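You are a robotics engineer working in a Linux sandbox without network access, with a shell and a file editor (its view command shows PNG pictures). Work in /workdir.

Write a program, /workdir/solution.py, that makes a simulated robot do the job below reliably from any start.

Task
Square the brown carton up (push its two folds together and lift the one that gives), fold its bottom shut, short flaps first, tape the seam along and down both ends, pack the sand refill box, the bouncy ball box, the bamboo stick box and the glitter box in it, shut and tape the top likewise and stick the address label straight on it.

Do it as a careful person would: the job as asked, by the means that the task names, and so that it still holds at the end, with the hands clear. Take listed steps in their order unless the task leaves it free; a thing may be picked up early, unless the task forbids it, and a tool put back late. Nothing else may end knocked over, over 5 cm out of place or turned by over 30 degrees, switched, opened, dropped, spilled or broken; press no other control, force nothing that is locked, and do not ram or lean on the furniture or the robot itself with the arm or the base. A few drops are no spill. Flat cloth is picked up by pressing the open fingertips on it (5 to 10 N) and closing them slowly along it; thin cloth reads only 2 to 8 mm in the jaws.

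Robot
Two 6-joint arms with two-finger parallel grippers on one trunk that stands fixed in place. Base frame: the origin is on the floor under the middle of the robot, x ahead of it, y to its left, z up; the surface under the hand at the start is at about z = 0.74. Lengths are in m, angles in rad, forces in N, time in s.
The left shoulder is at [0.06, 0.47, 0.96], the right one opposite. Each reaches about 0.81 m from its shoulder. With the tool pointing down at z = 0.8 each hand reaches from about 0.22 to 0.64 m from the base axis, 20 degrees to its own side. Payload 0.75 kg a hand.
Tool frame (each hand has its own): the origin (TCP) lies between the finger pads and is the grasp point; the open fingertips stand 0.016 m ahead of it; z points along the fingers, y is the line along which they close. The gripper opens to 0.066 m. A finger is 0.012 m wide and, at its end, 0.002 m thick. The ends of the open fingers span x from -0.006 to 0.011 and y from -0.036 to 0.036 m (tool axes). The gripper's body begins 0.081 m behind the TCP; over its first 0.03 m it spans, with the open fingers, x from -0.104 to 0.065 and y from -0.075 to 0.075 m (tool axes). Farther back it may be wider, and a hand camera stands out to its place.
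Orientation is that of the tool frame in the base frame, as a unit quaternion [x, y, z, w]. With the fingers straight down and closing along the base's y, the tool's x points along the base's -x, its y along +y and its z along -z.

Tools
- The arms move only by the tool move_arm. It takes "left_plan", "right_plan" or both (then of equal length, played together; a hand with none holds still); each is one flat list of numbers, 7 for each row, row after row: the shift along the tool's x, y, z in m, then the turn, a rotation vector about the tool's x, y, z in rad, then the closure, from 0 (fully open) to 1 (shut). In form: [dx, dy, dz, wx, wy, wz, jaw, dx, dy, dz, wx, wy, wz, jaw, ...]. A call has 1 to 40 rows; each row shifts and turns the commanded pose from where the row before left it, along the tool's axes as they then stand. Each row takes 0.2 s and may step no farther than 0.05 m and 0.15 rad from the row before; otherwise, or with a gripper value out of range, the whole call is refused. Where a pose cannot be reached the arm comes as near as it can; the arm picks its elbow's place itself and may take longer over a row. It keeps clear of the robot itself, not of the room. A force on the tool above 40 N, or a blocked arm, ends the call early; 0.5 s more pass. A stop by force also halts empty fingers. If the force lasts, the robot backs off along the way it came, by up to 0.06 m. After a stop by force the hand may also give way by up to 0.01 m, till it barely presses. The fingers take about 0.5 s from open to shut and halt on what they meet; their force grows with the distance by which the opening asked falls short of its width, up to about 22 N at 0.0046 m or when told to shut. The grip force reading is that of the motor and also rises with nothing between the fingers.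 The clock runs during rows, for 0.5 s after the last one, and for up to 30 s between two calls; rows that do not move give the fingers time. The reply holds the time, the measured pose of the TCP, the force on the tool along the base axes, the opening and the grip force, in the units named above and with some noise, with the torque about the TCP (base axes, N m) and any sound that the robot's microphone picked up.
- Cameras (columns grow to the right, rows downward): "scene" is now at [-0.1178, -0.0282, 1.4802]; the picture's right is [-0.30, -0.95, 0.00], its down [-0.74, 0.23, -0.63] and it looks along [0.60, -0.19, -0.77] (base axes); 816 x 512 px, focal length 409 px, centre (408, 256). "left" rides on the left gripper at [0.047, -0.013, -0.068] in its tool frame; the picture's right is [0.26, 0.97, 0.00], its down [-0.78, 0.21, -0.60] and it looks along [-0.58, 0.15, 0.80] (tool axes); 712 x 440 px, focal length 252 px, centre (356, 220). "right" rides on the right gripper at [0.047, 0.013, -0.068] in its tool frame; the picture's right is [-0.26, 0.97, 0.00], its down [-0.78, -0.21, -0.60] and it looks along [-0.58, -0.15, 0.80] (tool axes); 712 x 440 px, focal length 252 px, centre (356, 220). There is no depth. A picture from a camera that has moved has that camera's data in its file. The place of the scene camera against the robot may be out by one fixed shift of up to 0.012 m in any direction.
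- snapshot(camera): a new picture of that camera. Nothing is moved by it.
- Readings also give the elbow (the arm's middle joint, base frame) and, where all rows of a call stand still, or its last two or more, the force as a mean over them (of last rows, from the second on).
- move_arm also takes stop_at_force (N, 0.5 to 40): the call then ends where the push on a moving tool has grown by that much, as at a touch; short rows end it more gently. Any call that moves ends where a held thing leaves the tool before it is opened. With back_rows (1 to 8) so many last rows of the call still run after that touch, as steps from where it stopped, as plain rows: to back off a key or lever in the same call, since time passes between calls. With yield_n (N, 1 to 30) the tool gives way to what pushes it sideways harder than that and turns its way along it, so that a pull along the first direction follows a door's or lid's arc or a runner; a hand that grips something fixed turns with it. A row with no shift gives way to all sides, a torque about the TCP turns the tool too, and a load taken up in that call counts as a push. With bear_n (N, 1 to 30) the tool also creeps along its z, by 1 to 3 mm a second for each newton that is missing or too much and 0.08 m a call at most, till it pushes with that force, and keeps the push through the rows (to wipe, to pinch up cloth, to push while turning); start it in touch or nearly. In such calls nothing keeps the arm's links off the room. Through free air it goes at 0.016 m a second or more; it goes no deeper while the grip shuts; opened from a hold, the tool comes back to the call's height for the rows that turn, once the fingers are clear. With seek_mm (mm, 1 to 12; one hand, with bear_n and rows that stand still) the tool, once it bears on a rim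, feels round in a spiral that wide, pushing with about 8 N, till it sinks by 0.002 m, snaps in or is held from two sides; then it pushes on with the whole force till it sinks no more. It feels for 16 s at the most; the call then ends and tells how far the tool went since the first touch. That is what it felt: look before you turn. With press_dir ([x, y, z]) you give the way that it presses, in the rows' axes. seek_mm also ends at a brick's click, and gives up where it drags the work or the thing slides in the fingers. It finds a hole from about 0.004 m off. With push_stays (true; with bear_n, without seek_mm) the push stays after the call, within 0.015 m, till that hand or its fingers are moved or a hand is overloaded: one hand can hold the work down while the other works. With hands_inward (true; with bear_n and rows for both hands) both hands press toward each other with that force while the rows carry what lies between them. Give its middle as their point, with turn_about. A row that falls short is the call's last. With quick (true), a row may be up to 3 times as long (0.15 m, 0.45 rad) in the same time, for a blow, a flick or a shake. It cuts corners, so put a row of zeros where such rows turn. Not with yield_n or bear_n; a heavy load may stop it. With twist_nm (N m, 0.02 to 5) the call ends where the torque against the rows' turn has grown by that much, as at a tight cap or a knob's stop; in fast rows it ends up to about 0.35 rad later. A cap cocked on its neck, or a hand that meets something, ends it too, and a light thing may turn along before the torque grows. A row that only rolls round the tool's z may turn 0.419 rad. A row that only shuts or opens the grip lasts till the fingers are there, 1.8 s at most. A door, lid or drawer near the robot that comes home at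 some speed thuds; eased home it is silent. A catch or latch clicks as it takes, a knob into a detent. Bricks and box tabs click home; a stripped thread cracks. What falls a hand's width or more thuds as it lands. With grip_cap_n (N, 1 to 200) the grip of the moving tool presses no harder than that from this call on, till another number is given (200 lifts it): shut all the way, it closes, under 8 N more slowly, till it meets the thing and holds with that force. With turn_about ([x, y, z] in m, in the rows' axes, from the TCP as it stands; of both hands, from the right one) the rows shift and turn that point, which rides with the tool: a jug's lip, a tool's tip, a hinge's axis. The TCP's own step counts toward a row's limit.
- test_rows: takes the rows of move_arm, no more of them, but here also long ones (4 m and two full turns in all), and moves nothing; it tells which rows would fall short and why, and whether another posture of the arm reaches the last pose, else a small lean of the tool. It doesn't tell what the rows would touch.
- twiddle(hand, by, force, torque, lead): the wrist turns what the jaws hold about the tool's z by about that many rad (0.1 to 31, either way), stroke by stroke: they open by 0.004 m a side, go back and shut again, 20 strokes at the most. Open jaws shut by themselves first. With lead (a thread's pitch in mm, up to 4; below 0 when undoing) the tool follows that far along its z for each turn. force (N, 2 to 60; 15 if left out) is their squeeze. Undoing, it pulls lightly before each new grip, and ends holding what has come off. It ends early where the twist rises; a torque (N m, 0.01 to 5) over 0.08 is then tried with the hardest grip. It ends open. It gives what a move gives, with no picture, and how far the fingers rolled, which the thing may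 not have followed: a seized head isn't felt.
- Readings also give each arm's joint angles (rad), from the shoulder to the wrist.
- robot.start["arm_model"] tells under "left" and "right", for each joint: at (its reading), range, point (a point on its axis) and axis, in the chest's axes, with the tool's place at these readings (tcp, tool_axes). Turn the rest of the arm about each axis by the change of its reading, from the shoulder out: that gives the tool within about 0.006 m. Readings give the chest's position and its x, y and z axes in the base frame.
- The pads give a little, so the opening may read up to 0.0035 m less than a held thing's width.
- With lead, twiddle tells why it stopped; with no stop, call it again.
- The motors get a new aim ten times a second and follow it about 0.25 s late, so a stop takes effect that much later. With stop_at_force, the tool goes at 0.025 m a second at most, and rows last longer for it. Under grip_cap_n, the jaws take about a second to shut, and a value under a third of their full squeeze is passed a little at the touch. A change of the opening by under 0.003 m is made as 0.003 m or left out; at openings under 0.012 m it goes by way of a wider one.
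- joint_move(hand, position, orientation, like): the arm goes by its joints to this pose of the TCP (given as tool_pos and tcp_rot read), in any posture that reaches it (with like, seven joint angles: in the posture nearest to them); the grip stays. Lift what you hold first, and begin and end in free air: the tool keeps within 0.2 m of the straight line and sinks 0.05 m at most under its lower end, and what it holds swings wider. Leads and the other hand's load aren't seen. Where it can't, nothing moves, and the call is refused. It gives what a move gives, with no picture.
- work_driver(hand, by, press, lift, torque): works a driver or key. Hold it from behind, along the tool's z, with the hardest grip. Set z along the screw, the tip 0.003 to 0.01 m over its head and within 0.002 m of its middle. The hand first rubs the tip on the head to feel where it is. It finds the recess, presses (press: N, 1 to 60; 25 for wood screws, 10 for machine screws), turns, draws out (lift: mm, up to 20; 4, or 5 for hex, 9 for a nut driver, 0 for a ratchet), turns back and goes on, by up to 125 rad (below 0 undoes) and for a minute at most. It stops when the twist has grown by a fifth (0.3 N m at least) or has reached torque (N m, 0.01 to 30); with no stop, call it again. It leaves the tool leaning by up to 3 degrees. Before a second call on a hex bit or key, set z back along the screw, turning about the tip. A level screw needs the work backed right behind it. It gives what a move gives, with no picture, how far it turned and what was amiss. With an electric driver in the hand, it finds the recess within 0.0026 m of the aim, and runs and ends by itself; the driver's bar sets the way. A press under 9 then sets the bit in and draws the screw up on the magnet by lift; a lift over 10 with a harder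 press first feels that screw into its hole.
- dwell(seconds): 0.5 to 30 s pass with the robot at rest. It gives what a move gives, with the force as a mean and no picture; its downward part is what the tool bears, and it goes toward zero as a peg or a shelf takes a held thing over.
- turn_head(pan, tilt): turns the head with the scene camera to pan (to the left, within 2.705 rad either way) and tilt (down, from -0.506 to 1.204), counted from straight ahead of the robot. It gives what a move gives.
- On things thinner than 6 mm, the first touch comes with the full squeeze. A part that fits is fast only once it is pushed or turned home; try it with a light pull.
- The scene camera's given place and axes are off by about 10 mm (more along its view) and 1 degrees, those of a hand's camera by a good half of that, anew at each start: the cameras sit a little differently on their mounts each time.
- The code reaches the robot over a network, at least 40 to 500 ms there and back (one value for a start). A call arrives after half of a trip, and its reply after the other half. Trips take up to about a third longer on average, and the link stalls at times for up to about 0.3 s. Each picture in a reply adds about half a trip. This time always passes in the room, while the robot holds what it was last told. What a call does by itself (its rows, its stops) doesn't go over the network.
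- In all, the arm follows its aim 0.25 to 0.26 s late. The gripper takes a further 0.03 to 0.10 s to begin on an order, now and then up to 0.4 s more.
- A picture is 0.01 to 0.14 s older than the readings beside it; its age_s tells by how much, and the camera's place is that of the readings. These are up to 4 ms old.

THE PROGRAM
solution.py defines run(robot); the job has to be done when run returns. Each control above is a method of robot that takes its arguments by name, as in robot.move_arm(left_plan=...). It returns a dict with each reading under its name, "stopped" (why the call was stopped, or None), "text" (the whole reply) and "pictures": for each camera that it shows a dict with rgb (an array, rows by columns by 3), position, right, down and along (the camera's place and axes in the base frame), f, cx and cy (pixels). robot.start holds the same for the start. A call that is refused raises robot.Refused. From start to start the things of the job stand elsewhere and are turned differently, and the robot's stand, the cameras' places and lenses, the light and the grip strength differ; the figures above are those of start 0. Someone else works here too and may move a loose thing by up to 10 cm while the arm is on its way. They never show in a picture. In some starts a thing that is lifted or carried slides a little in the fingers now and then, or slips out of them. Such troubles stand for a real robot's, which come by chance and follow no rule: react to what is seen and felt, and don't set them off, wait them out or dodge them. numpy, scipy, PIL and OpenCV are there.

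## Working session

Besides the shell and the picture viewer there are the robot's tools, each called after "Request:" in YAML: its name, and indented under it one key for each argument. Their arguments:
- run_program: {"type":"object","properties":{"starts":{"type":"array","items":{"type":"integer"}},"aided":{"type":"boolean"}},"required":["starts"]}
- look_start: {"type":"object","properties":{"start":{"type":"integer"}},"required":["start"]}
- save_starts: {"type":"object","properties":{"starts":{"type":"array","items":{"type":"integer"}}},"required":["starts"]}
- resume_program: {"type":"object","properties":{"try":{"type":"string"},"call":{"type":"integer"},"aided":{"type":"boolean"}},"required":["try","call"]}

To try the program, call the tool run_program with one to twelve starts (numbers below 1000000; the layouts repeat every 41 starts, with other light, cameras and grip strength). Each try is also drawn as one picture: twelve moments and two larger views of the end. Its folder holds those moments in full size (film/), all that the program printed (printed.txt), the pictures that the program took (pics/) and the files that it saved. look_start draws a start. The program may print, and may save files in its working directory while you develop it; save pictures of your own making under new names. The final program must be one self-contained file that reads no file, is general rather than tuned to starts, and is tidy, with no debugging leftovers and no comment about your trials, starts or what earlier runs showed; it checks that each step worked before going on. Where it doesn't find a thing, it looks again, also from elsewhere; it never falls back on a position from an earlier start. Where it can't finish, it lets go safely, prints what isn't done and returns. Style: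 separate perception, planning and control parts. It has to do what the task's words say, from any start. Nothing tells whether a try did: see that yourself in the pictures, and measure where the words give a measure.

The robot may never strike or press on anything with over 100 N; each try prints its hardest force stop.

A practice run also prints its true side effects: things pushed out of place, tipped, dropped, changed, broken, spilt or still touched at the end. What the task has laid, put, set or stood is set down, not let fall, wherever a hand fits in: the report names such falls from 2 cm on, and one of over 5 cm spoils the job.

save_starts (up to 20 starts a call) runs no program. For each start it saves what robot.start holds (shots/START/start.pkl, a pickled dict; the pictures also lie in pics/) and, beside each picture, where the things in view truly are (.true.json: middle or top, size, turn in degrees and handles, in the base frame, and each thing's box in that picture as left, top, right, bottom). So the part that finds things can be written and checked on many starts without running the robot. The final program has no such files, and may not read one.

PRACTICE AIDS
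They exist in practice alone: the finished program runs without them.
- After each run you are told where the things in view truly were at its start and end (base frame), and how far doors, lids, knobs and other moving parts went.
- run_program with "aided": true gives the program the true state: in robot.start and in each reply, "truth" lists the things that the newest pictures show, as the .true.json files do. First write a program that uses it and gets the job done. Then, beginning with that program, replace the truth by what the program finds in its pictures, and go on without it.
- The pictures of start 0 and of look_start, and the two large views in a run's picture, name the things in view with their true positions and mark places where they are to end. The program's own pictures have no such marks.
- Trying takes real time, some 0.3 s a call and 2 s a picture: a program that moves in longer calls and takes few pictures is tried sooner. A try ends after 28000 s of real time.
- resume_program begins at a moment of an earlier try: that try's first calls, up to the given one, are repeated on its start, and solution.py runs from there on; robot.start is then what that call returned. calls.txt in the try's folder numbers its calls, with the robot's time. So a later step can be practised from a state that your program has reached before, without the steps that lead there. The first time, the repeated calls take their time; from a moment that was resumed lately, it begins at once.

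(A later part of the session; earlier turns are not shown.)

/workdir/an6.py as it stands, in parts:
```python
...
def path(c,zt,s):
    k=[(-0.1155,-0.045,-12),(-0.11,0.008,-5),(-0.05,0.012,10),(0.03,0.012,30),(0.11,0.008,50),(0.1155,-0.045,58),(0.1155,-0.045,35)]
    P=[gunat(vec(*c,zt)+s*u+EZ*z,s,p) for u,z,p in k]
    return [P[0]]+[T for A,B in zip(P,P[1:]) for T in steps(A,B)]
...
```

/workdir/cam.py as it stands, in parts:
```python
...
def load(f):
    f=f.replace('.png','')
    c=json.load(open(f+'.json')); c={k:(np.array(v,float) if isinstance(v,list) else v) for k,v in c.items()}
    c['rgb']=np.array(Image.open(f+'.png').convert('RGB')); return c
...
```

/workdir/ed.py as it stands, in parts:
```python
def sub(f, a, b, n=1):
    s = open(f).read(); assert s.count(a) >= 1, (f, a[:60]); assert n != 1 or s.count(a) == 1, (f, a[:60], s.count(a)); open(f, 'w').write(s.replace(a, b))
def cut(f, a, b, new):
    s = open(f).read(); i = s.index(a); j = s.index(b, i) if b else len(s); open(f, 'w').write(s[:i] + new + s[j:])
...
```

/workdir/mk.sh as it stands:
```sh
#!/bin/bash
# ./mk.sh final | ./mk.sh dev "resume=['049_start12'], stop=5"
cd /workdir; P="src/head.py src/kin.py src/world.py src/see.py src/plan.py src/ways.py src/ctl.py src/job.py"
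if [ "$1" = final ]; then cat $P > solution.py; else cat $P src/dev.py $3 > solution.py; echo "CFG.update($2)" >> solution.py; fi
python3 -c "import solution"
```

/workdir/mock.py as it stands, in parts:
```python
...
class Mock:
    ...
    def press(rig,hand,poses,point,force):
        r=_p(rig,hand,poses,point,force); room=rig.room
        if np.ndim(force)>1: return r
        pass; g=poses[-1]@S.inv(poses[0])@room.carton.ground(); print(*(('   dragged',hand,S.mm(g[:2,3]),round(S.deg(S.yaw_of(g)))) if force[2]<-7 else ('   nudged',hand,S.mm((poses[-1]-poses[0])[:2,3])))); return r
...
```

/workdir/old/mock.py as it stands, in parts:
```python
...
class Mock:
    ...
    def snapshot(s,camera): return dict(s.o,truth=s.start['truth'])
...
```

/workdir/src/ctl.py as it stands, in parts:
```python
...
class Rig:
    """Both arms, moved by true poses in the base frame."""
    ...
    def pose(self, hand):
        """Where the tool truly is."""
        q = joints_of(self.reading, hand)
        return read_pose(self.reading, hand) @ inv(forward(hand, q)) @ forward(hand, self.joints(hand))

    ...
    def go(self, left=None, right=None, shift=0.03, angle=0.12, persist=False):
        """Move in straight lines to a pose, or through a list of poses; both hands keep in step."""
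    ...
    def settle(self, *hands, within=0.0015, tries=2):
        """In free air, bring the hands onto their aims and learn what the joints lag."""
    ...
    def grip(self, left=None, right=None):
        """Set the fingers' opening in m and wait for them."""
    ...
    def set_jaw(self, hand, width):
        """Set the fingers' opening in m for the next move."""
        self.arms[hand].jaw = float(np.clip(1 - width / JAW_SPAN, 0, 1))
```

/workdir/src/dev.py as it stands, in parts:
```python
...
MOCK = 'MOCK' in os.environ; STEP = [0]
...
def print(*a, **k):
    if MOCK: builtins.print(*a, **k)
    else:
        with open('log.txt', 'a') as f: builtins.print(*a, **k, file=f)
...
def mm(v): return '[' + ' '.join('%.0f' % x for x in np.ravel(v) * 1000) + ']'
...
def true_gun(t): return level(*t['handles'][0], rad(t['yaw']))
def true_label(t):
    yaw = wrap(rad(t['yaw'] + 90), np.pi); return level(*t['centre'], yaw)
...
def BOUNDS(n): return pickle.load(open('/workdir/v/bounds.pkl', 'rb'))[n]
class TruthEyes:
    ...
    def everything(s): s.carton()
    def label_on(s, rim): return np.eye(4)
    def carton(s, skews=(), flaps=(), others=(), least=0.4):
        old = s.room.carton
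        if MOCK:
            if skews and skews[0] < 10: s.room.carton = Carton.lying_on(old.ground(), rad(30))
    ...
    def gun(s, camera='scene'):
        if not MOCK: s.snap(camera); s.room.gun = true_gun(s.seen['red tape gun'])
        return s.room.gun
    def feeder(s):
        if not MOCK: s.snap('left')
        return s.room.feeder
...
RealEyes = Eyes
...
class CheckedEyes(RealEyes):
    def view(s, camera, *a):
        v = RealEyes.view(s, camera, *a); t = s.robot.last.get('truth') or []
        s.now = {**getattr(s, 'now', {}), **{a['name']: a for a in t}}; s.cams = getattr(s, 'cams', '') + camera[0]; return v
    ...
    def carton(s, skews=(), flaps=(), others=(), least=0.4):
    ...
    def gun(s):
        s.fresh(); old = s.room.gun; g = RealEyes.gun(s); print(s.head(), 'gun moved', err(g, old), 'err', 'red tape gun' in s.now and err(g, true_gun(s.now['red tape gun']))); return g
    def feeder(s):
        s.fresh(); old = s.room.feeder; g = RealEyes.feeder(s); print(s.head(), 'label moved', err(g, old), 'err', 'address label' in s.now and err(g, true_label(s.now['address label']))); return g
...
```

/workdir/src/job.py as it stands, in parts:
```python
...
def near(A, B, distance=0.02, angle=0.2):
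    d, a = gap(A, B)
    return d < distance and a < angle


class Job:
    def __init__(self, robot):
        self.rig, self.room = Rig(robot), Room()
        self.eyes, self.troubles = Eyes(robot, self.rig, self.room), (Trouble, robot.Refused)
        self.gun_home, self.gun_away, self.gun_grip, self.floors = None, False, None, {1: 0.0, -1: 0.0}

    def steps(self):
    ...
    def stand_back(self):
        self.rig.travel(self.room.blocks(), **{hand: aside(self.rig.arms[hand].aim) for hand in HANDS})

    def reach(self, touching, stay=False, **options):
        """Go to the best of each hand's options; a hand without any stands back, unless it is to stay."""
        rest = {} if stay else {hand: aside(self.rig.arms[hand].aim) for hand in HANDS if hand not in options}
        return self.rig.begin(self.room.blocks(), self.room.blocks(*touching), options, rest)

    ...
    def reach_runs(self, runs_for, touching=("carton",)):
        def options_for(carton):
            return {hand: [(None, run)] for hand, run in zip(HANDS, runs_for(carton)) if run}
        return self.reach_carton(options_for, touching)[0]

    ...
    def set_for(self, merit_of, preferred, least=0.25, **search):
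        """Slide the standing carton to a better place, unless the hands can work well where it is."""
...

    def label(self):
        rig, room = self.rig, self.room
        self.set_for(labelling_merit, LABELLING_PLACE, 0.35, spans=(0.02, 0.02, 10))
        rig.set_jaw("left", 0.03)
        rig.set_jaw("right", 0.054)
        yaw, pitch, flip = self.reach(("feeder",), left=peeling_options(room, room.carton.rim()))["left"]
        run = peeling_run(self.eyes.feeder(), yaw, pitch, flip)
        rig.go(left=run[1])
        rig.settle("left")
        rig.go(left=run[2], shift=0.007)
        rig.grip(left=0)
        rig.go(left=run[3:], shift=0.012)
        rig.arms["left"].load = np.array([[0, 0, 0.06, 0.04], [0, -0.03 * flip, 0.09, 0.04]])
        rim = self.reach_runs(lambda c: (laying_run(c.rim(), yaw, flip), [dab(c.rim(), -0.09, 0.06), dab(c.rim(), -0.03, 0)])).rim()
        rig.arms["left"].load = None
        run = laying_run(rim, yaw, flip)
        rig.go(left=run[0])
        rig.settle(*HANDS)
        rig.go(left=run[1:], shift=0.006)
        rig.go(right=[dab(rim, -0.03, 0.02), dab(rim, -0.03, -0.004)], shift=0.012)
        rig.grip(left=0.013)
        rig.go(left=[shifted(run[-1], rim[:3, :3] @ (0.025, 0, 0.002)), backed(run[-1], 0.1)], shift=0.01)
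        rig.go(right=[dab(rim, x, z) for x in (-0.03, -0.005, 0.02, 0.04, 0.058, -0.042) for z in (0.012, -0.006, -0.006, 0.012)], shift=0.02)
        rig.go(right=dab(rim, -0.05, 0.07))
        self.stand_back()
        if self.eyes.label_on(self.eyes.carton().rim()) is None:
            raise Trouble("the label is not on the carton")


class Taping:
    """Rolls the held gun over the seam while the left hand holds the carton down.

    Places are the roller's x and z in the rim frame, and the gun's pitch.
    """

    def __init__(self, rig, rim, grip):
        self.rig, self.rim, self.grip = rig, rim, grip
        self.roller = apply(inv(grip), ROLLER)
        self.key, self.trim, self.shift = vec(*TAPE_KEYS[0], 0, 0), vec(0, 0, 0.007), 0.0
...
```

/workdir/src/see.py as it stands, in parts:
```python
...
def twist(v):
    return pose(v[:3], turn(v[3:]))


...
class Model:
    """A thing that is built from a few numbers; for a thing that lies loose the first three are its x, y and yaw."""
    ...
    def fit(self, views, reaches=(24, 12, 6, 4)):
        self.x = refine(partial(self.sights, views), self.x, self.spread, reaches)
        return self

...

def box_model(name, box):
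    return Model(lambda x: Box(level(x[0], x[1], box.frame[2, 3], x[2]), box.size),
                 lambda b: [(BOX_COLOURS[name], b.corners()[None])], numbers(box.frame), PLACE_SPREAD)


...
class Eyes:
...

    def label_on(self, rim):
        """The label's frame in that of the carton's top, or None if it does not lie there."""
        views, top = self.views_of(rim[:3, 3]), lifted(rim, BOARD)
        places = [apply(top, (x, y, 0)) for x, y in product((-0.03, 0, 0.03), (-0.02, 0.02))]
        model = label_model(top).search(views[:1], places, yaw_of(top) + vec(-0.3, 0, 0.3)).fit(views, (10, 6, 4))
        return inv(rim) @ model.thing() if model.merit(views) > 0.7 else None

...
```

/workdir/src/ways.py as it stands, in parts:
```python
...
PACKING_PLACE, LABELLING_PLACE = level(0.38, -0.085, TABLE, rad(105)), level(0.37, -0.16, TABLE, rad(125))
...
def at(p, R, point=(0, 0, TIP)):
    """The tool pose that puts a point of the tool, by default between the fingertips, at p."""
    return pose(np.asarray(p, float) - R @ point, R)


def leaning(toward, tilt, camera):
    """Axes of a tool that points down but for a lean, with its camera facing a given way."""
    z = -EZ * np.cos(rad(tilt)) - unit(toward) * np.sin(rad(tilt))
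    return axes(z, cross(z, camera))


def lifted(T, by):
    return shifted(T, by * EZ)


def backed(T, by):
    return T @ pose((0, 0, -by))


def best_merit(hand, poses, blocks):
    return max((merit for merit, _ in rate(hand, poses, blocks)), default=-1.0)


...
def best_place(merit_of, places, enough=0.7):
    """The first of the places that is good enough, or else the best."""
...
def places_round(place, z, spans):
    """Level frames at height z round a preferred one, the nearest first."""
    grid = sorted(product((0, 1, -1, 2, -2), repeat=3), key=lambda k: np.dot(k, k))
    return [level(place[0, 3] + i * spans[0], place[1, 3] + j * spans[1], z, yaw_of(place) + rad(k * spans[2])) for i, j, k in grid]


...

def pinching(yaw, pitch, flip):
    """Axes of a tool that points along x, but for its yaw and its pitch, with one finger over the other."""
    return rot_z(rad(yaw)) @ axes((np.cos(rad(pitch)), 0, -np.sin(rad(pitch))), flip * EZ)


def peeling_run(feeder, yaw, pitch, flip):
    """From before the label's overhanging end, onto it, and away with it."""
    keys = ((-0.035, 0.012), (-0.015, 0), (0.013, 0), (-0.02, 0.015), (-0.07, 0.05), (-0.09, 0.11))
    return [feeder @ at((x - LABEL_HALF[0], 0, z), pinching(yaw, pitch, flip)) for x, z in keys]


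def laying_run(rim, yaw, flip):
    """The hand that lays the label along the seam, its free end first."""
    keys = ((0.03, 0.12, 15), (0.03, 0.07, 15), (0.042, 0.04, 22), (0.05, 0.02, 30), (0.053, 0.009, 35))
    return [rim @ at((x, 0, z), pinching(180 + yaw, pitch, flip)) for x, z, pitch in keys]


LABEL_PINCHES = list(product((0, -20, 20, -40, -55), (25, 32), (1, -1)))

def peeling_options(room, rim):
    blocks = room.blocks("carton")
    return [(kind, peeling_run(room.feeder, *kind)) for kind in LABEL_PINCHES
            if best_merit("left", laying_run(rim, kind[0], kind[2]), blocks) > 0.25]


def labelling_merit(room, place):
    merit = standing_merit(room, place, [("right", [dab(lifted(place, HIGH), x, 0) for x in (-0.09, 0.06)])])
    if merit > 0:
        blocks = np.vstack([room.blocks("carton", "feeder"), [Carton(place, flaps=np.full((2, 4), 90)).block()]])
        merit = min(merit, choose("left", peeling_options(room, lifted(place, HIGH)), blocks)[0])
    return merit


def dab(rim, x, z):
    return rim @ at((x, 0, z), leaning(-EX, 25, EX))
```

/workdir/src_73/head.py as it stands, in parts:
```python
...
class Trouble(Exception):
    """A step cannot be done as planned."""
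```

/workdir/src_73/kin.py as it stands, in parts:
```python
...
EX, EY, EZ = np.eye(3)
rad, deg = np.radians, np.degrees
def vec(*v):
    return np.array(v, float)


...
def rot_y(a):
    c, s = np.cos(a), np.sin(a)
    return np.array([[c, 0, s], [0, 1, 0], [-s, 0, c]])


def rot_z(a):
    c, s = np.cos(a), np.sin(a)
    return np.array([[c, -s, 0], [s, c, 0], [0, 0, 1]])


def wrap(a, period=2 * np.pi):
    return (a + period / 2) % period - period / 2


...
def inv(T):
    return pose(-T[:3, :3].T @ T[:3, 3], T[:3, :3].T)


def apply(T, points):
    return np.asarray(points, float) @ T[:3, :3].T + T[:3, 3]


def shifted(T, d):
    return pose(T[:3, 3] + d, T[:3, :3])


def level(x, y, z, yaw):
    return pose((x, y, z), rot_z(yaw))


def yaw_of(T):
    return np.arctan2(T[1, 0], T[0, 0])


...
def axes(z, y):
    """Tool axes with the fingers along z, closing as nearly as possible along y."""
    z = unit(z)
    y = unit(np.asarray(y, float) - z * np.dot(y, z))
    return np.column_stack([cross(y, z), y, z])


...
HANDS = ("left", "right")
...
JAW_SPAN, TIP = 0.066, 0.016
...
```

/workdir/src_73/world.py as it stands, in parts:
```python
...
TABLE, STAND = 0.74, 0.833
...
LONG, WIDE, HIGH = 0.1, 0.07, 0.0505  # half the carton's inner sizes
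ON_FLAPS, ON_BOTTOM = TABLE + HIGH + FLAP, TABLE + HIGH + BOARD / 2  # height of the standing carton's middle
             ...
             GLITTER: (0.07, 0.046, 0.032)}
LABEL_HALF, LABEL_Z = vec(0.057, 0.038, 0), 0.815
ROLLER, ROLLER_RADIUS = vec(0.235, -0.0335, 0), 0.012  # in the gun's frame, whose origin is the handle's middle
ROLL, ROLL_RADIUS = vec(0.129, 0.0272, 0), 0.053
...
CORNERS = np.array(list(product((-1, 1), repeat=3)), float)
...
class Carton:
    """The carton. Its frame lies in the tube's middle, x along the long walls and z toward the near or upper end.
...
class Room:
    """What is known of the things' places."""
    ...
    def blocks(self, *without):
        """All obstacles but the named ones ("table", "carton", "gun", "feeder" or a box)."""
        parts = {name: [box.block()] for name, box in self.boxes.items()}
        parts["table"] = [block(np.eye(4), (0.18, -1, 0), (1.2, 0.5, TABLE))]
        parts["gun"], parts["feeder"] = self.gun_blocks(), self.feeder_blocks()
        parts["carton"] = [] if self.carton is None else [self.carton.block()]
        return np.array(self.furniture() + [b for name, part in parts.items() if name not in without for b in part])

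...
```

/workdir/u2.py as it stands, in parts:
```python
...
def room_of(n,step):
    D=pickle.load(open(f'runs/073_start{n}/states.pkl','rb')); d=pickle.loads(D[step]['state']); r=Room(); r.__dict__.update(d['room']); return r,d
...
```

```bash
cd /workdir; cat > /tmp/p.py <<'E'
import sys; sys.path.insert(0,'/workdir')
from u2 import *
import json, solution
def pinching(yaw,pitch,flip): return rot_y(rad(pitch))@rot_z(rad(yaw))@axes(EX,flip*EZ)
solution.pinching=pinching
room,_=room_of(2,13); room.carton=Carton(level(0.37,-0.125,ON_BOTTOM,rad(128)),flaps=np.full((2,4),90))
rim=room.carton.rim()
print('lay',{(y,f):round(best_merit('left',laying_run(rim,y,f),room.blocks('carton')),1) for y in (0,-20,20,-40,40,-55) for f in (1,-1)})
for n in range(31):
    T={t['name']:t for t in json.load(open(f'shots/{n}/pics/000_scene.true.json'))['things']}
    if 'address label' not in T: print(n,'-'); continue
    room.feeder=true_label(T['address label']); room.leaflet_front=BOUNDS(n)[1]
    b=room.blocks('feeder')
    print(n,mm(room.feeder[:2,3]),'%.0f'%deg(yaw_of(room.feeder)),' | '.join(' '.join('%4.1f'%best_merit('left',peeling_run(room.feeder,y,p,f),b) for p,f in ((15,1),(25,1),(15,-1),(25,-1))) for y in (0,-20,20,-40)))
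E
timeout 300 python3 /tmp/p.py
```

```text
lay {(0, 1): -1.0, (0, -1): -1.0, (-20, 1): -1.0, (-20, -1): -1.0, (20, 1): -1.0, (20, -1): -1.0, (-40, 1): -1.0, (-40, -1): -1.0, (40, 1): -1.0, (40, -1): -1.0, (-55, 1): -1.0, (-55, -1): -1.0}
0 [570 90] 10 -1.0 -0.0  0.6  1.0 | -0.4  0.5  1.0  1.0 | -1.0 -0.6 -1.0 -0.6 |  1.0  1.0  1.0  1.0
1 [611 226] 7  1.0  1.0  1.0  1.0 |  1.0  1.0  1.0  1.0 |  1.0  1.0  1.0  1.0 |  1.0  1.0  1.0  1.0
2 [590 136] 32 -1.0 -0.2 -1.0 -0.2 |  0.2  0.8  0.7  0.8 | -1.0 -1.0 -1.0 -1.0 |  0.4  1.0  1.0  1.0
3 [617 138] -6  1.0  1.0  1.0  1.0 |  1.0  1.0  1.0  1.0 |  1.0  1.0  1.0  1.0 |  1.0  1.0  1.0  1.0
4 [627 107] -23  1.0  1.0  1.0  1.0 |  1.0  1.0  1.0  1.0 |  1.0  1.0  1.0  1.0 |  1.0  1.0  1.0  1.0
5 [656 109] 0  1.0  1.0  1.0  1.0 |  1.0  1.0  1.0  1.0 | -1.0  0.3 -1.0  0.3 |  1.0  1.0  1.0  1.0
6 [641 109] -2  1.0  1.0  1.0  1.0 |  1.0  1.0  1.0  1.0 |  0.3  0.7  0.3  0.7 |  1.0  1.0  1.0  1.0
7 [630 120] 16  0.3  1.0  0.3  1.0 |  1.0  1.0  1.0  1.0 | -1.0 -1.0 -1.0 -1.0 |  1.0  1.0  1.0  1.0
8 [532 -19] 1 -2.0 -2.0 -2.0 -2.0 | -1.0 -0.8 -1.0 -0.8 | -1.0 -1.0 -1.0 -1.0 | -0.8 -0.4 -0.7 -0.4
9 [575 72] 7 -1.2 -0.2  0.4  1.0 | -0.7  0.4  1.0  1.0 | -1.0 -1.0 -1.0 -1.0 |  1.0  1.0  1.0  1.0
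10 [647 150] 15  1.0  1.0  1.0  1.0 |  1.0  1.0  1.0  1.0 | -1.0 -1.0 -1.0 -1.0 |  1.0  1.0  1.0  1.0
11 [611 200] -21  1.0  1.0  1.0  1.0 |  1.0  1.0  1.0  1.0 |  1.0  1.0  1.0  1.0 |  1.0  1.0  1.0  1.0
12 [608 130] 0  1.0  1.0  1.0  1.0 |  1.0  1.0  1.0  1.0 |  0.9  1.0  0.9  1.0 |  1.0  1.0  1.0  1.0
13 [584 85] -16  1.0  1.0  1.0  1.0 |  1.0  1.0  1.0  1.0 | -0.2  0.2  1.0  1.0 |  1.0  1.0  1.0  1.0
14 [544 108] 1 -0.2  0.2  1.0  1.0 |  1.0  1.0  1.0  1.0 | -1.1 -0.7  0.6  0.9 |  1.0  1.0  1.0  1.0
15 [613 117] 10  0.7  1.0  1.0  1.0 |  1.0  1.0  1.0  1.0 | -1.0  0.2 -1.0  0.2 |  1.0  1.0  1.0  1.0
16 [531 210] -5  1.0  1.0  1.0  1.0 |  1.0  1.0  1.0  1.0 |  1.0  1.0  1.0  1.0 |  1.0  1.0  1.0  1.0
17 [580 112] -2  0.5  1.0  1.0  1.0 |  1.0  1.0  1.0  1.0 | -0.2  0.3  0.7  1.0 |  1.0  1.0  1.0  1.0
18 [634 125] 21 -0.3  0.7 -0.3  0.7 |  1.0  1.0  1.0  1.0 | -1.0 -1.0 -1.0 -1.0 |  1.0  1.0  1.0  1.0
19 [616 42] -29  1.0  1.0  1.0  1.0 |  1.0  1.0  1.0  1.0 |  0.7  1.0  1.0  1.0 |  1.0  1.0  1.0  1.0
20 [600 137] 1  1.0  1.0  1.0  1.0 |  1.0  1.0  1.0  1.0 |  1.0  1.0  1.0  1.0 |  1.0  1.0  1.0  1.0
21 [608 130] 0  1.0  1.0  1.0  1.0 |  1.0  1.0  1.0  1.0 |  0.9  1.0  0.9  1.0 |  1.0  1.0  1.0  1.0
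22 [530 62] -1 -1.2 -0.2 -0.2  0.0 |  0.4  0.9  1.0  1.0 | -1.7 -1.0 -0.8 -0.4 |  1.0  1.0  1.0  1.0
23 [608 30] 0 -1.0 -0.1 -0.1  0.4 | -0.4  0.7  1.0  1.0 | -1.0 -1.0 -1.0 -1.0 |  1.0  1.0  1.0  1.0
24 [608 130] 0  1.0  1.0  1.0  1.0 |  1.0  1.0  1.0  1.0 |  0.9  1.0  0.9  1.0 |  1.0  1.0  1.0  1.0
25 [619 116] -3  1.0  1.0  1.0  1.0 |  1.0  1.0  1.0  1.0 |  0.8  1.0  0.8  1.0 |  1.0  1.0  1.0  1.0
26 [658 168] -9  1.0  1.0  1.0  1.0 |  1.0  1.0  1.0  1.0 |  1.0  1.0  1.0  1.0 |  1.0  1.0  1.0  1.0
27 [591 214] -19  1.0  1.0  1.0  1.0 |  1.0  1.0  1.0  1.0 |  1.0  1.0  1.0  1.0 |  1.0  1.0  1.0  1.0
28 [582 -28] 7 -1.0 -1.0 -1.0 -1.0 | -1.7 -1.7 -1.7 -1.7 | -1.0 -1.0 -1.0 -1.0 | -0.9 -0.2 -0.4 -0.2
29 [625 174] 2  1.0  1.0  1.0  1.0 |  1.0  1.0  1.0  1.0 |  1.0  1.0  1.0  1.0 |  1.0  1.0  1.0  1.0
30 [648 138] 13  1.0  1.0  1.0  1.0 |  1.0  1.0  1.0  1.0 | -1.0 -1.0 -1.0 -1.0 |  1.0  1.0  1.0  1.0
```

```bash
cd /workdir; cat > /tmp/p.py <<'E'
import sys; sys.path.insert(0,'/workdir')
from u2 import *
import json, solution
def pinching(yaw,pitch,flip): return rot_y(rad(pitch))@rot_z(rad(yaw))@axes(EX,flip*EZ)
solution.pinching=pinching
def laying_run(rim, yaw, flip):
    keys = ((0.03, 0.12, 15), (0.03, 0.07, 15), (0.042, 0.04, 22), (0.05, 0.02, 30), (0.053, 0.009, 35))
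    return [rim @ level(0,0,0,np.pi) @ at((-x, 0, z), pinching(yaw, pitch, flip)) for x, z, pitch in keys]
solution.laying_run=laying_run
room,_=room_of(2,13); room.carton=Carton(level(0.37,-0.125,ON_BOTTOM,rad(128)),flaps=np.full((2,4),90))
rim=room.carton.rim()
for h in HANDS:
  for t in (0,np.pi):
    print('lay',h,t,{(y,f):round(best_merit(h,laying_run(rim@level(0,0,0,t),y,f),room.blocks('carton')),1) for y in (0,-20,20,-40,40,-55) for f in (1,-1)})
for n in (8,28,22,23,2):
    T={t['name']:t for t in json.load(open(f'shots/{n}/pics/000_scene.true.json'))['things']}
    room.feeder=true_label(T['address label']); room.leaflet_front=BOUNDS(n)[1]; room.table_front=BOUNDS(n)[0]; room.table_left=BOUNDS(n)[2]
    room.gun=true_gun(T['red tape gun']) if 'red tape gun' in T else None
    print(n,'gun',room.gun is not None and mm(room.gun[:2,3]), 'in place',labelling_merit(room,room.carton.frame))
    m,pl=best_place(partial(labelling_merit,room),places_round(LABELLING_PLACE,ON_BOTTOM,(0.02,0.02,10)),0.6); print('  best',m,mm(pl[:2,3]),deg(yaw_of(pl)))
    b=room.blocks('feeder')
    for h in HANDS: print('  ',h,' | '.join(' '.join('%4.1f'%best_merit(h,peeling_run(room.feeder,y,p,f),b) for p,f in ((25,1),(35,1),(25,-1),(35,-1))) for y in (0,-20,20,-40,40,-55)))
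E
timeout 300 python3 /tmp/p.py; grep -n "def standing_merit" -A14 src/ways.py; grep -n "def places_round" -A22 src/ways.py
```

```text
lay left 0 {(0, 1): np.float64(0.5), (0, -1): np.float64(0.5), (-20, 1): np.float64(0.7), (-20, -1): np.float64(0.7), (20, 1): 1.0, (20, -1): 1.0, (-40, 1): 1.0, (-40, -1): 1.0, (40, 1): np.float64(0.6), (40, -1): np.float64(0.6), (-55, 1): 1.0, (-55, -1): 1.0}
lay left 3.141592653589793 {(0, 1): -1.0, (0, -1): -1.0, (-20, 1): -1.0, (-20, -1): -1.0, (20, 1): -1.0, (20, -1): -1.0, (-40, 1): -1.0, (-40, -1): -1.0, (40, 1): -1.0, (40, -1): -1.0, (-55, 1): -1.0, (-55, -1): -1.0}
lay right 0 {(0, 1): np.float64(0.7), (0, -1): np.float64(0.7), (-20, 1): -1.0, (-20, -1): -1.0, (20, 1): 1.0, (20, -1): 1.0, (-40, 1): -1.0, (-40, -1): -1.0, (40, 1): np.float64(0.6), (40, -1): np.float64(0.6), (-55, 1): -1.0, (-55, -1): -1.0}
lay right 3.141592653589793 {(0, 1): 1.0, (0, -1): 1.0, (-20, 1): 1.0, (-20, -1): 1.0, (20, 1): np.float64(0.7), (20, -1): np.float64(0.7), (-40, 1): 1.0, (-40, -1): 1.0, (40, 1): -1.0, (40, -1): -1.0, (-55, 1): 1.0, (-55, -1): 1.0}
8 gun False in place -0.20243873815946212
  best 1.0 [370 -160] 125.00000000000001
   left -2.0 -1.6 -2.0 -1.6 | -0.8 -0.9 -0.8 -0.9 | -1.0 -1.0 -1.0 -1.0 | -0.4 -0.2 -0.4 -0.2 | -1.0 -1.0 -1.0 -1.0 | -0.2 -0.2 -0.2 -0.2
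   right -2.0 -1.6 -2.0 -1.6 | -0.8 -0.9 -0.8 -0.9 | -2.9 -1.8 -2.9 -1.8 | -1.0 -1.0 -1.0 -1.0 | -3.3 -2.4 -3.3 -2.4 | -1.0 -1.0 -1.0 -1.0
28 gun False in place 0.5418576792605748
  best 0.9790517622594903 [370 -160] 125.00000000000001
   left -1.0 -1.0 -1.0 -1.0 | -1.7 -1.2 -1.7 -1.2 | -1.0 -1.0 -1.0 -1.0 | -0.2 -0.1 -0.2 -0.1 | -1.0 -1.0 -1.0 -1.0 |  0.2  0.4  0.5  0.4
   right -2.1 -1.6 -2.1 -1.6 | -1.7 -1.2 -1.7 -1.2 | -2.9 -1.8 -2.9 -1.8 | -1.0 -1.0 -1.0 -1.0 | -3.0 -2.4 -3.0 -2.4 | -1.0 -1.0 -1.0 -1.0
22 gun False in place 1.0
  best 1.0 [370 -160] 125.00000000000001
   left -0.2  0.7  0.0  0.7 |  0.9  1.0  1.0  1.0 | -1.0 -0.3 -0.4 -0.0 |  1.0  1.0  1.0  1.0 | -1.0 -1.0 -1.0 -1.0 |  1.0  1.0  1.0  1.0
   right -1.0 -1.0 -1.0 -1.0 | -1.0 -1.0 -1.0 -1.0 | -1.0 -0.3 -0.4 -0.0 | -1.0 -1.0 -1.0 -1.0 | -1.9 -1.6 -1.3 -1.3 | -1.0 -1.0 -1.0 -1.0
23 gun False in place 1.0
  best 1.0 [370 -160] 125.00000000000001
   left -0.1  0.7  0.4  0.7 |  0.7  1.0  1.0  1.0 | -1.0 -1.0 -1.0 -1.0 |  1.0  0.5  1.0  0.5 | -1.0 -1.0 -1.0 -1.0 |  1.0  1.0  1.0  1.0
   right -1.0 -1.0 -1.0 -1.0 | -1.0 -1.0 -1.0 -1.0 | -0.8 -0.3 -0.8 -0.3 | -1.0 -1.0 -1.0 -1.0 | -1.1 -0.8 -1.1 -0.8 | -1.0 -1.0 -1.0 -1.0
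2 gun False in place 1.0
  best 1.0 [370 -160] 125.00000000000001
   left -0.2  0.7 -0.2  0.7 |  0.8  1.0  0.8  1.0 | -1.0 -1.0 -1.0 -1.0 |  1.0  1.0  1.0  1.0 | -1.0 -1.0 -1.0 -1.0 |  1.0  1.0  1.0  1.0
   right -1.0 -1.0 -1.0 -1.0 | -1.0 -1.0 -1.0 -1.0 | -0.3 -0.3 -0.3 -0.3 | -1.0 -1.0 -1.0 -1.0 | -1.0 -1.0 -1.0 -1.0 | -1.0 -1.0 -1.0 -1.0
413:def standing_merit(room, place, runs):
414-    """How well the carton stands at a place, and the hands can make the runs (hand, poses) there."""
415-    blocks, corners = room.blocks("carton", "gun"), apply(place, CORNERS * (WALL, WIDE + BOARD, HIGH))
416-    merit = min(1.7 + room.inside_table(corners) / 0.03, clearance(corners, room.blocks("carton", "table")) / 0.02)
417-    for hand, poses in runs:
418-        if merit > 0:
419-            merit = min(merit, best_merit(hand, poses, blocks))
420-    return merit
421-
422-
423-def folding_merit(room, place):
424-    rim = lifted(place, HIGH)
425-    runs = [("left", [press_short(rim, 35), press_short(rim, 106)] + [pinch_far(rim, angle) for angle in (-25, 25, 68)])]
426-    return standing_merit(room, place, runs + [(hand, [push_short(rim, hand, a) for a in (-25, 60, 125)]) for hand in HANDS])
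427-
197:def places_round(place, z, spans):
198-    """Level frames at height z round a preferred one, the nearest first."""
199-    grid = sorted(product((0, 1, -1, 2, -2), repeat=3), key=lambda k: np.dot(k, k))
200-    return [level(place[0, 3] + i * spans[0], place[1, 3] + j * spans[1], z, yaw_of(place) + rad(k * spans[2])) for i, j, k in grid]
201-
202-
203-def drag_way(room, start, goal):
204-    """Places through which the flat carton passes the other things with the most room."""
205-    blocks = room.blocks("carton", "table")
206-
207-    def room_along(grounds):
208-        return min(clearance(flat_outline(ground), blocks) for ground in through(grounds, 0.02, 0.1))
209-
210-    ways = [[start, goal]]
211-    for s, dx, dy in product((0.5, 0.15, 0.85), (0, -0.03, -0.06), (0, 0.04, -0.04, 0.08)):
212-        ways.append([start, shifted(pose(blend(start, goal, 0.5)[:3, 3], blend(start, goal, s)[:3, :3]), (dx, dy, 0)), goal])
213-    enough = min(0.01, clearance(flat_outline(start), blocks) - 0.002)
214-    return best_place(room_along, ways, enough)[1]
215-
216-
217-class Clamp:
218-    """One hand's part in carrying the carton between open fingertips on its end walls.
219-
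```

```bash
cd /workdir; cat > e_.py <<'E'
from ed import *
cut(W,'def pinching(yaw, pitch, flip):','LABEL_PINCHES =','''def pinching(yaw, flip):
    """The tool that pinches the label, one finger over the other, in a frame at the fingertips with x along the label."""
    return at((0, 0, 0), rot_z(rad(yaw)) @ axes(EX, flip * EZ))


def peeling_run(feeder, yaw, pitch, flip):
    """From before the label's overhanging end, onto it, and away with it."""
    keys = ((-0.035, 0.012), (-0.015, 0), (PINCHED, 0), (-0.02, 0.015), (-0.07, 0.05), (-0.09, 0.11))
    return [feeder @ pose((x - LABEL_HALF[0], 0, z), rot_y(rad(pitch))) @ pinching(yaw, flip) for x, z in keys]


def laying_run(rim, yaw, flip):
    """The hand that lays the label along the seam, its free end first."""
    keys = ((0.025, 0.12, 15), (0.025, 0.07, 15), (0.037, 0.04, 22), (0.045, 0.02, 30), (0.048, 0.01, 35))
    return [rim @ level(x, 0, z, np.pi) @ pose(R=rot_y(rad(pitch))) @ pinching(yaw, flip) for x, z, pitch in keys]


''')
sub(W,'''    return rim @ at((x, 0, z), leaning(-EX, 25, EX))
''','''    return rim @ at((x, 0, z), leaning(-EX, 25, EX))


def dabbing(rim, places, force=8):
    """Poses and forces that press the fingertips on one place of the seam after the other."""
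    keys = ((0.013, 0), (0.006, 0), (0.002, 0.4), (0.002, 1), (0.002, 1), (0.006, 0), (0.013, 0))
    return [dab(rim, x, z) for x in places for z, _ in keys], [-share * force * EZ for _ in places for _, share in keys]
''')
sub(M,'''LABEL_HALF, LABEL_Z = vec(0.057, 0.038, 0), 0.815
''','''LABEL_HALF, LABEL_Z, PINCHED = vec(0.057, 0.038, 0), 0.815, 0.013
LABEL_BALLS = np.array([[0, 0, 0.06, 0.04], [0, 0, 0.09, 0.045]])
''')
sub(S,'''def box_model(name, box):''','''def held_label_model(frame):
    """The label that droops from the fingertips at the frame; the numbers are its shift, its turn and its droop."""
    def strips(x):
        T, found = frame @ twist(x[:6]) @ pose(-PINCHED * EX), []
        for length, share in ((0.026, 0.6), (0.026, 0.4), (0.062, 0)):
            found.append(apply(T, (CORNERS + EX) * (length / 2, LABEL_HALF[1], 0.0002)))
            T = T @ pose(length * EX, rot_y(share * x[6]))
        return np.array(found)

    return Model(strips, lambda parts: [("white", parts)], [0, 0, 0, 0, 0, 0, 0.35], (0.006, 0.006, 0.003, 0.04, 0.06, 0.15, 0.2))


def box_model(name, box):''')
sub(S,'''    def label_on(self, rim):''','''    def label_waits(self):
        """Whether the label lies on the feeder."""
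        with suppress(Trouble):
            return self.feeder() is not None
        return False

    def label_in_hand(self, hold):
        """By how many degrees the label is turned in the left hand, or None if it is not seen there."""
        views, frame = [self.view("scene", False)], self.rig.pose("left") @ inv(hold)
        models = [held_label_model(frame) for _ in range(3)]
        for model, yaw in zip(models, (0, 0.2, -0.2)):
            model.x[5] = yaw
        model = max((model.fit(views, (20, 12, 8, 6, 4, 4)) for model in models), key=lambda m: m.merit(views))
        return deg(model.x[5]) if model.merit(views) > 0.75 else None

    def label_on(self, rim):''')
cut(J,'    def label(self):','\nclass Taping','''    def peel_label(self):
        rig, room = self.rig, self.room
        for _ in range(4):
            planned = room.feeder
            self.set_for(labelling_merit, LABELLING_PLACE, 0.35, spans=(0.02, 0.02, 10))
            rig.arms["left"].load = None
            rig.set_jaw("left", 0.03)
            yaw, pitch, flip = self.reach(("feeder",), left=peeling_options(room, room.carton.rim()))["left"]
            if near(self.eyes.feeder(), planned):
                break
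        else:
            raise Trouble("the label feeder does not keep its place")
        run = peeling_run(room.feeder, yaw, pitch, flip)
        rig.go(left=run[1])
        rig.settle("left")
        rig.go(left=run[2], shift=0.007)
        rig.grip(left=0)
        self.pinch = yaw, flip
        rig.go(left=run[3:], shift=0.012)

    def lay_label(self, rim, run):
        """Lower the label, press its free end down, and draw the finger from under the other end."""
        rig = self.rig
        rig.go(left=run[0])
        rig.settle(*HANDS)
        rig.go(left=run[1:], shift=0.006)
        poses, forces = dabbing(rim, (-0.036, -0.018, 0.0))
        rig.go(right=poses[0])
        rig.press("right", poses[:-2], vec(0, 0, TIP), forces[:-2])
        rig.arms["left"].load = None
        rig.grip(left=0.013)
        rig.go(left=[shifted(run[-1], rim[:3, :3] @ (0.03, 0, 0.002)), backed(run[-1], 0.1)], shift=0.01)
        rig.press("right", poses[-2:], vec(0, 0, TIP), forces[-2:])

    def smooth_label(self, rim):
        rig, places = self.rig, np.linspace(0.012, 0.06, 5)
        for opening, along in ((0.054, places), (0.02, np.linspace(0.06, -0.048, 10))):
            poses, forces = dabbing(rim, along)
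            rig.set_jaw("right", opening)
            rig.go(right=poses[0])
            rig.press("right", poses, vec(0, 0, TIP), forces)
        rig.go(right=dab(rim, -0.05, 0.07))

    def label(self):
        rig = self.rig
        fresh = self.pinch is None or self.eyes.label_waits()
        if fresh:
            self.peel_label()
        yaw, flip = self.pinch
        rig.arms["left"].load = LABEL_BALLS
        rig.set_jaw("left", 0)
        rig.set_jaw("right", 0.054)
        rim = self.reach_runs(lambda c: (laying_run(c.rim(), yaw, flip), [dab(c.rim(), -0.1, 0.06), dab(c.rim(), -0.03, 0)])).rim()
        turned = self.eyes.label_in_hand(pinching(yaw, flip))
        if turned is None and fresh:
            raise Trouble("the label is not in the fingers")
        self.lay_label(rim, laying_run(rim, yaw - (turned or 0), flip))
        self.smooth_label(rim)
        self.stand_back()
        lies = self.eyes.label_on(self.eyes.carton().rim())
        if lies is None or abs(wrap(yaw_of(lies), np.pi)) > rad(10):
            raise Trouble("the label does not lie straight on the carton")

''')
sub(J,'''self.gun_home, self.gun_away, self.gun_grip, self.floors = None, False, None, {1: 0.0, -1: 0.0}
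''','''self.gun_home, self.gun_away, self.gun_grip = None, False, None
        self.floors, self.pinch = {1: 0.0, -1: 0.0}, None
''')
sub(D,'''    def label_on(s, rim): return np.eye(4)
''','''    def label_on(s, rim): return np.eye(4)
    def label_in_hand(s, hold): return 0.0
    def label_waits(s): return False
''')
sub(D,'''    def label_on(s, rim):
        s.fresh()''','''    def label_in_hand(s, hold):
        s.fresh(); r = RealEyes.label_in_hand(s, hold); t = s.now.get('address label'); F = s.rig.pose('left') @ inv(hold)
        print('t%.0f' % s.robot.t, 'label in hand', r and '%.1f' % r, 'true', t and '%.1f' % deg(wrap(yaw_of(true_label(t)) - yaw_of(F), np.pi)) + mm(apply(inv(F), t['centre'])) + ' tilt %s' % t.get('tilt')); return r
    def label_on(s, rim):
        s.fresh()''')
E
python3 e_.py; cat ed.py; sed -n 60,99p src/dev.py
cat > /tmp/lab.py <<'E'
_steps = Job.steps
def _lab(s):
    rig, room = s.rig, s.room
    flat = room.carton
    def merit(place):
        rim = lifted(place, HIGH)
        b = room.blocks('carton', 'table')
        m = best_merit('right', [dab(rim, x, 0) for x in (-0.1, 0.06)], b)
        if m > 0: m = min(m, max(best_merit('left', laying_run(rim, 0, f)[:-1], b) for f in (1, -1)))
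        return m
    c = flat.frame[:3, 3]
    m, place = best_place(merit, [level(c[0] + dx, c[1] + dy, 0.7492 - HIGH, rad(yaw)) for dx, dy in ((0, 0), (-0.03, 0), (0, -0.03), (0, 0.03)) for yaw in (128, 110, 145, 95)], 0.5)
    print('place', m, mm(place[:3, 3]), deg(yaw_of(place)))
    room.carton = Carton(place, flaps=np.full((2, 4), 90))
    s.eyes.carton = lambda *a, **k: room.carton
    s.set_for = lambda *a, **k: None
    rig.verbose = 2; rig.robot.step = 15
    s.label()
_rate = rate
def rate(hand, poses, blocks):
    global TABLE
    T0 = TABLE; TABLE = T0 - 0.02
    try: return _rate(hand, poses, blocks)
    finally: TABLE = T0
_blocks = Room.blocks
Room.blocks = lambda r, *w: _blocks(r, *w, *(('table',) if 'carton' in w else ()))
Job.steps = lambda s: [_steps(s)[0], ('label', partial(_lab, s))]
def _att(s, step):
    try: return step()
    except s.troubles as why: return why
Job.attempt = _att
_play2 = Rig.play
def _pic_play(s, *a, **k):
    r = _play2(s, *a, **k)
    if s.verbose > 1 and not MOCK: s.robot.snapshot(camera='left')
    return r
Rig.play = _pic_play
E
./mk.sh dev "truth=True" /tmp/lab.py; cat mock.py | head -60
```

```text
def sub(f, a, b, n=1):
    s = open(f).read(); assert s.count(a) >= 1, (f, a[:60]); assert n != 1 or s.count(a) == 1, (f, a[:60], s.count(a)); open(f, 'w').write(s.replace(a, b))
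def cut(f, a, b, new):
    s = open(f).read(); i = s.index(a); j = s.index(b, i) if b else len(s); open(f, 'w').write(s[:i] + new + s[j:])
J, W, C, S, D, P, M = ('src/%s.py' % n for n in 'job ways ctl see dev plan world'.split())
            s.n += 1
            o = getattr(s.r, k)(**kw); s.last = o; s.t = o.get('t', s.t); s.pics += k == 'snapshot'
            if k == 'snapshot' and not MOCK:
                pic = o['pictures'][kw['camera']]; job = s.job
                rec = dict(camera=kw['camera'], n=s.n, step=s.step, tag=[f.name for f in traceback.extract_stack()][-7:-1], reading={a: b for a, b in {**job.rig.reading, **o}.items() if a not in ('pictures', 'text')}, loads={h: job.rig.arms[h].load for h in HANDS}, pic={a: b for a, b in pic.items() if a != 'rgb'},
                           room=job.room.__dict__, offsets={h: job.rig.arms[h].offset for h in HANDS}, jpg=cv2.imencode('.png', np.asarray(pic['rgb']))[1] if CFG['keep'] else None)
                with open('looks.pkl', 'ab') as f: pickle.dump(rec, f)
            for l in o.get('text', '').split('\n'):
                if 'heard' in l and not MOCK: print('   t%.1f' % s.t, l)
            if 'out of reach' in o.get('text', ''): print('   t%.1f' % s.t, [l[:200] for l in o['text'].split('\n') if 'out of reach' in l])
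            if o.get('stopped'): print('   t%.1f STOP' % s.t, o['stopped'][:110])
            return o
        return call
def hands(rig):
    return ' '.join('%s%se%sF%so%.0f' % (h[0], mm(apply(rig.pose(h), (0, 0, TIP))), mm(rig.pose(h)[:3, 3] - rig.aim(h)[:3, 3]), nn(rig.force(h)), rig.opening(h) * 1000) for h in HANDS)
def BOUNDS(n): return pickle.load(open('/workdir/v/bounds.pkl', 'rb'))[n]
class TruthEyes:
    def __init__(s, robot, rig, room): s.robot, s.rig, s.room, s.seen, s.flipped = robot, rig, room, {}, False
    def snap(s, c='scene'):
        o = s.robot.snapshot(camera=c); s.now = o.get('truth') or []; s.seen.update({t['name']: t for t in s.now}); return s.now
    def survey(s, stand_back):
        n = which(s.robot); room = s.room
        if not MOCK and CFG['stop'] != 1:
            for h, o in zip(HANDS, OFFS[n]): s.rig.set_offset(h, vec(*o) / 1000)
        s.seen = {t['name']: t for c in ('scene', 'left', 'right') for t in json.load(open(f'/workdir/shots/{n}/pics/000_{c}.true.json'))['things']}
        room.carton = true_carton(s.seen.values()); room.boxes = {n: true_box(s.seen[n]) for n in BOX_SIZES if n in s.seen}
        room.feeder = true_label(s.seen['address label']); room.table_front, room.leaflet_front, room.table_left = BOUNDS(n)
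        room.carton = Carton.lying_on(level(*room.carton.ground()[:2, 3], TABLE, yaw_of(room.carton.ground())), room.carton.skew)
        stand_back()
        if not MOCK: s.robot.turn_head(pan=-0.15, tilt=1.0); s.snap()
        room.gun = true_gun(s.seen['red tape gun']) if 'red tape gun' in s.seen else level(0.32 + 0.11 * (n * 7 % 10) / 10, min(-0.36 - 0.28 * (n * 3 % 7) / 6, room.carton.frame[1, 3] - 0.3), GUN_Z, rad(n * 17 % 45 - 22))
        if CFG['stop'] == 1:
            for h in HANDS:
                P = survey_postures(h, room.carton.frame[:3, 3], room.blocks(), s.rig.arms[h].aim)
                for q in P: s.rig.travel(room.blocks(), **{h: q}); s.snap(h)
                stand_back()
            s.snap()
    def shows(s, *a): return True
    def shut_on_top(s, c): return False
    def everything(s): s.carton()
"""kinematic dry run: python3 mock.py START..."""
import os,sys,pickle,json,numpy as np
from scipy.spatial.transform import Rotation
os.environ['MOCK']='1'
import solution as S
class Mock:
    class Refused(Exception): pass
    def __init__(s,n):
        s.start=pickle.load(open(f'shots/{n}/start.pkl','rb')); s.t=0; s.o=dict(s.start,text='heard: rip',stopped=None,pictures={}); s.n=0
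        s.T={h:S.pose(s.o[h+'_tool_pos'],Rotation.from_quat(s.o[h+'_tcp_rot']).as_matrix()) for h in S.HANDS}
        s.q={h:S.joints_of(s.o,h) for h in s.T}; s.job=None
    def move_arm(s,**kw):
        s.n+=1
        for h in s.T:
            if h+'_plan' not in kw: continue
            rows=np.array(kw[h+'_plan']).reshape(-1,7); assert 1<=len(rows)<=40
            for i,r in enumerate(rows):
                assert np.linalg.norm(r[:3])<=0.05 and np.linalg.norm(r[3:6])<=0.15,r
                s.T[h]=s.T[h]@S.pose(r[:3],S.turn(r[3:6]))
                q=S.inverse(h,s.T[h],s.q[h],0.0)
                if q is None: print('!! UNREACHABLE',h,'call',s.n,'row',i,s.T[h][:3,3].round(3),s.T[h][:3,2].round(2))
                else:
                    if np.abs(q-s.q[h]).max()>0.6: print('!! JUMP',h,'call',s.n,'row',i,s.q[h].round(2),q.round(2))
                    s.q[h]=q
            s.o[h+'_tool_pos']=list(s.T[h][:3,3]); s.o[h+'_tcp_rot']=list(Rotation.from_matrix(s.T[h][:3,:3]).as_quat())
            s.o[h+'_joint angles']=list(np.insert(s.q[h]*S.JOINT_SIGN[h],2,0)); s.o[h+'_opening']=round(0.066*(1-rows[-1,6]),3) or (0.022 if s.job_step() in (6,7,13,14) else 0.047)
        sep=S.separation(*[S.arm_balls(h,s.q[h]) for h in s.T])
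        if sep<0.005: print('!! CLOSE %.3f'%sep,'call',s.n)
        s.t+=0.7+0.2*len(rows); s.o['t']=s.t
        return dict(s.o)
    def joint_move(s,hand,position,orientation,like):
        s.T[hand]=S.pose(position,Rotation.from_quat(orientation).as_matrix()); s.q[hand]=np.delete(like,2)*S.JOINT_SIGN[hand]; s.t+=2; print('   jump',hand)
        return s.move_arm(**{hand+'_plan':[0]*6+[1-s.o[hand+'_opening']/0.066]})
    def job_step(s): return S.STEP[0]
    def dwell(s,seconds): s.t+=seconds; s.o['t']=s.t; return dict(s.o)
    def __getattr__(s,k): return lambda **kw: dict(s.o)
if __name__=='__main__':
    import io,contextlib
    S.CFG.update(truth=True,resume=None,stop=int(os.environ.get('STOP',99)))
    _c=S.Rig.begin
    def begin(rig,blocks,work,options,goals):
        m={h:round(float(S.choose(h,o,work,rig.arms[h].aim)[0]),2) for h,o in options.items()}
        if min(m.values())<0.45: print('   low merit',m)
        return _c(rig,blocks,work,options,goals)
    S.Rig.begin=begin
    _p=S.Rig.press
    def press(rig,hand,poses,point,force):
        r=_p(rig,hand,poses,point,force); room=rig.room
        if np.ndim(force)>1: return r
        pass; g=poses[-1]@S.inv(poses[0])@room.carton.ground(); print(*(('   dragged',hand,S.mm(g[:2,3]),round(S.deg(S.yaw_of(g)))) if force[2]<-7 else ('   nudged',hand,S.mm((poses[-1]-poses[0])[:2,3])))); return r
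    S.Rig.press=press
    _i=S.Job.__init__
    def init(j,r): _i(j,r); j.rig.room=j.room
    S.Job.__init__=init
    S.Taping.where=lambda s:S.vec(s.key[0],0,s.key[1])
    verbose='-v' in sys.argv
    for n in [int(a) for a in sys.argv[1:] if a!='-v']:
        m=Mock(n); b=io.StringIO()
        try:
            with contextlib.redirect_stdout(b): S.run(m)
```

```bash
cd /workdir; sed -n 60,80p mock.py; (timeout 250 python3 mock.py -v $(seq 0 2 30) > /tmp/m0.txt 2>&1 & timeout 250 python3 mock.py -v $(seq 1 2 29) > /tmp/m1.txt 2>&1; wait); cat /tmp/m0.txt /tmp/m1.txt | grep -v "^##" | cut -c1-200 | head -120
```

```text
            with contextlib.redirect_stdout(b): S.run(m)
        finally:
            L=b.getvalue().splitlines()
            if verbose: print('\n'.join(L))
            else:
                out=[]; step=''
                for l in L:
                    if l.startswith('## '): step=l.split()[1]
                    elif 'jump' not in l and 'dragged' not in l: out.append(step+':'+' '.join(l.split())[:150])
                print(n,'t',round(m.t),' | '.join(out[:14]))
place 0.4941568580187645 [466 -190 699] 110.0
   low merit {'left': 0.44, 'right': 1.0}
   jump left
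place 0.621506529143432 [415 -174 699] 128.0
place 0.5614301418495216 [349 -237 699] 95.0
   jump left
place -1.0 [510 -232 699] 128.0
   low merit {'left': -inf}
!! TROUBLE t3 label the left hand cannot get at its work ['label:2436', 'peel_label:2396', 'reach:1907', 'begin:44', 'begin:1798']
place -1.0 [309 -366 699] 128.0
   low merit {'left': -inf}
!! TROUBLE t4 label the left hand cannot get at its work ['label:2436', 'peel_label:2396', 'reach:1907', 'begin:44', 'begin:1798']
place 0.444331694025929 [469 -191 699] 110.0
   low merit {'left': 0.38, 'right': 1.0}
   jump left
place 0.5322241643111825 [448 -160 699] 145.0
place 0.8446508744140581 [342 -176 699] 110.0
   low merit {'left': 0.27, 'right': 1.0}
place 0.8446889287379914 [440 -127 699] 128.0
   low merit {'left': 0.3, 'right': 1.0}
place 0.7452859519492198 [382 -203 699] 128.0
   low merit {'left': 0.35, 'right': 1.0}
place 0.8706535470142062 [379 -144 699] 128.0
place 0.5255489430290913 [370 -215 699] 128.0
   jump left
place 0.5322241643111825 [448 -160 699] 145.0
place 0.4067113172833531 [487 -156 699] 110.0
   jump left
!! UNREACHABLE left call 1 row 0 [ 0.353 -0.004  0.996] [-0.  0. -1.]
place -1.0 [446 -348 699] 128.0
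   low merit {'left': -inf}
!! TROUBLE t4 label the left hand cannot get at its work ['label:2436', 'peel_label:2396', 'reach:1907', 'begin:44', 'begin:1798']
place 0.9494955971518294 [389 -165 699] 128.0
place 0.6885675624258316 [430 -23 699] 128.0
   jump left
place 0.5200698392082727 [432 -179 699] 110.0
   low merit {'left': 0.26, 'right': 1.0}
   jump left
place 0.6839130069440957 [436 -169 699] 145.0
place 0.5267035576402538 [404 -206 699] 128.0
   low merit {'left': 0.37, 'right': 1.0}
place -1.0 [430 -284 699] 128.0
   low merit {'left': -inf}
!! TROUBLE t4 label the left hand cannot get at its work ['label:2436', 'peel_label:2396', 'reach:1907', 'begin:44', 'begin:1798']
place 0.5781550141149118 [479 -117 699] 128.0
place 0.5184531579939462 [457 -182 699] 110.0
   low merit {'left': 0.42, 'right': 1.0}
   jump left
place 0.8300825063025215 [333 -180 699] 110.0
   low merit {'left': 0.19, 'right': 1.0}
place 0.5037357130978596 [403 -223 699] 128.0
place 0.2544504260225211 [314 -272 699] 95.0
   low merit {'left': -inf}
!! TROUBLE t4 label the left hand cannot get at its work ['label:2436', 'peel_label:2396', 'reach:1907', 'begin:44', 'begin:1798']
place 0.5322241643111825 [448 -160 699] 145.0
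place -1.0 [448 -260 699] 128.0
   low merit {'left': -inf}
!! TROUBLE t3 label the left hand cannot get at its work ['label:2436', 'peel_label:2396', 'reach:1907', 'begin:44', 'begin:1798']
place 0.6744350187810679 [356 -194 699] 95.0
place 0.8470356867075791 [379 -137 699] 128.0
place 0.5654309989607564 [520 -139 699] 110.0
   jump left
```

```bash
cd /workdir; ./mk.sh dev "watch=700" /tmp/lab.py
```

```text
(no output)
```

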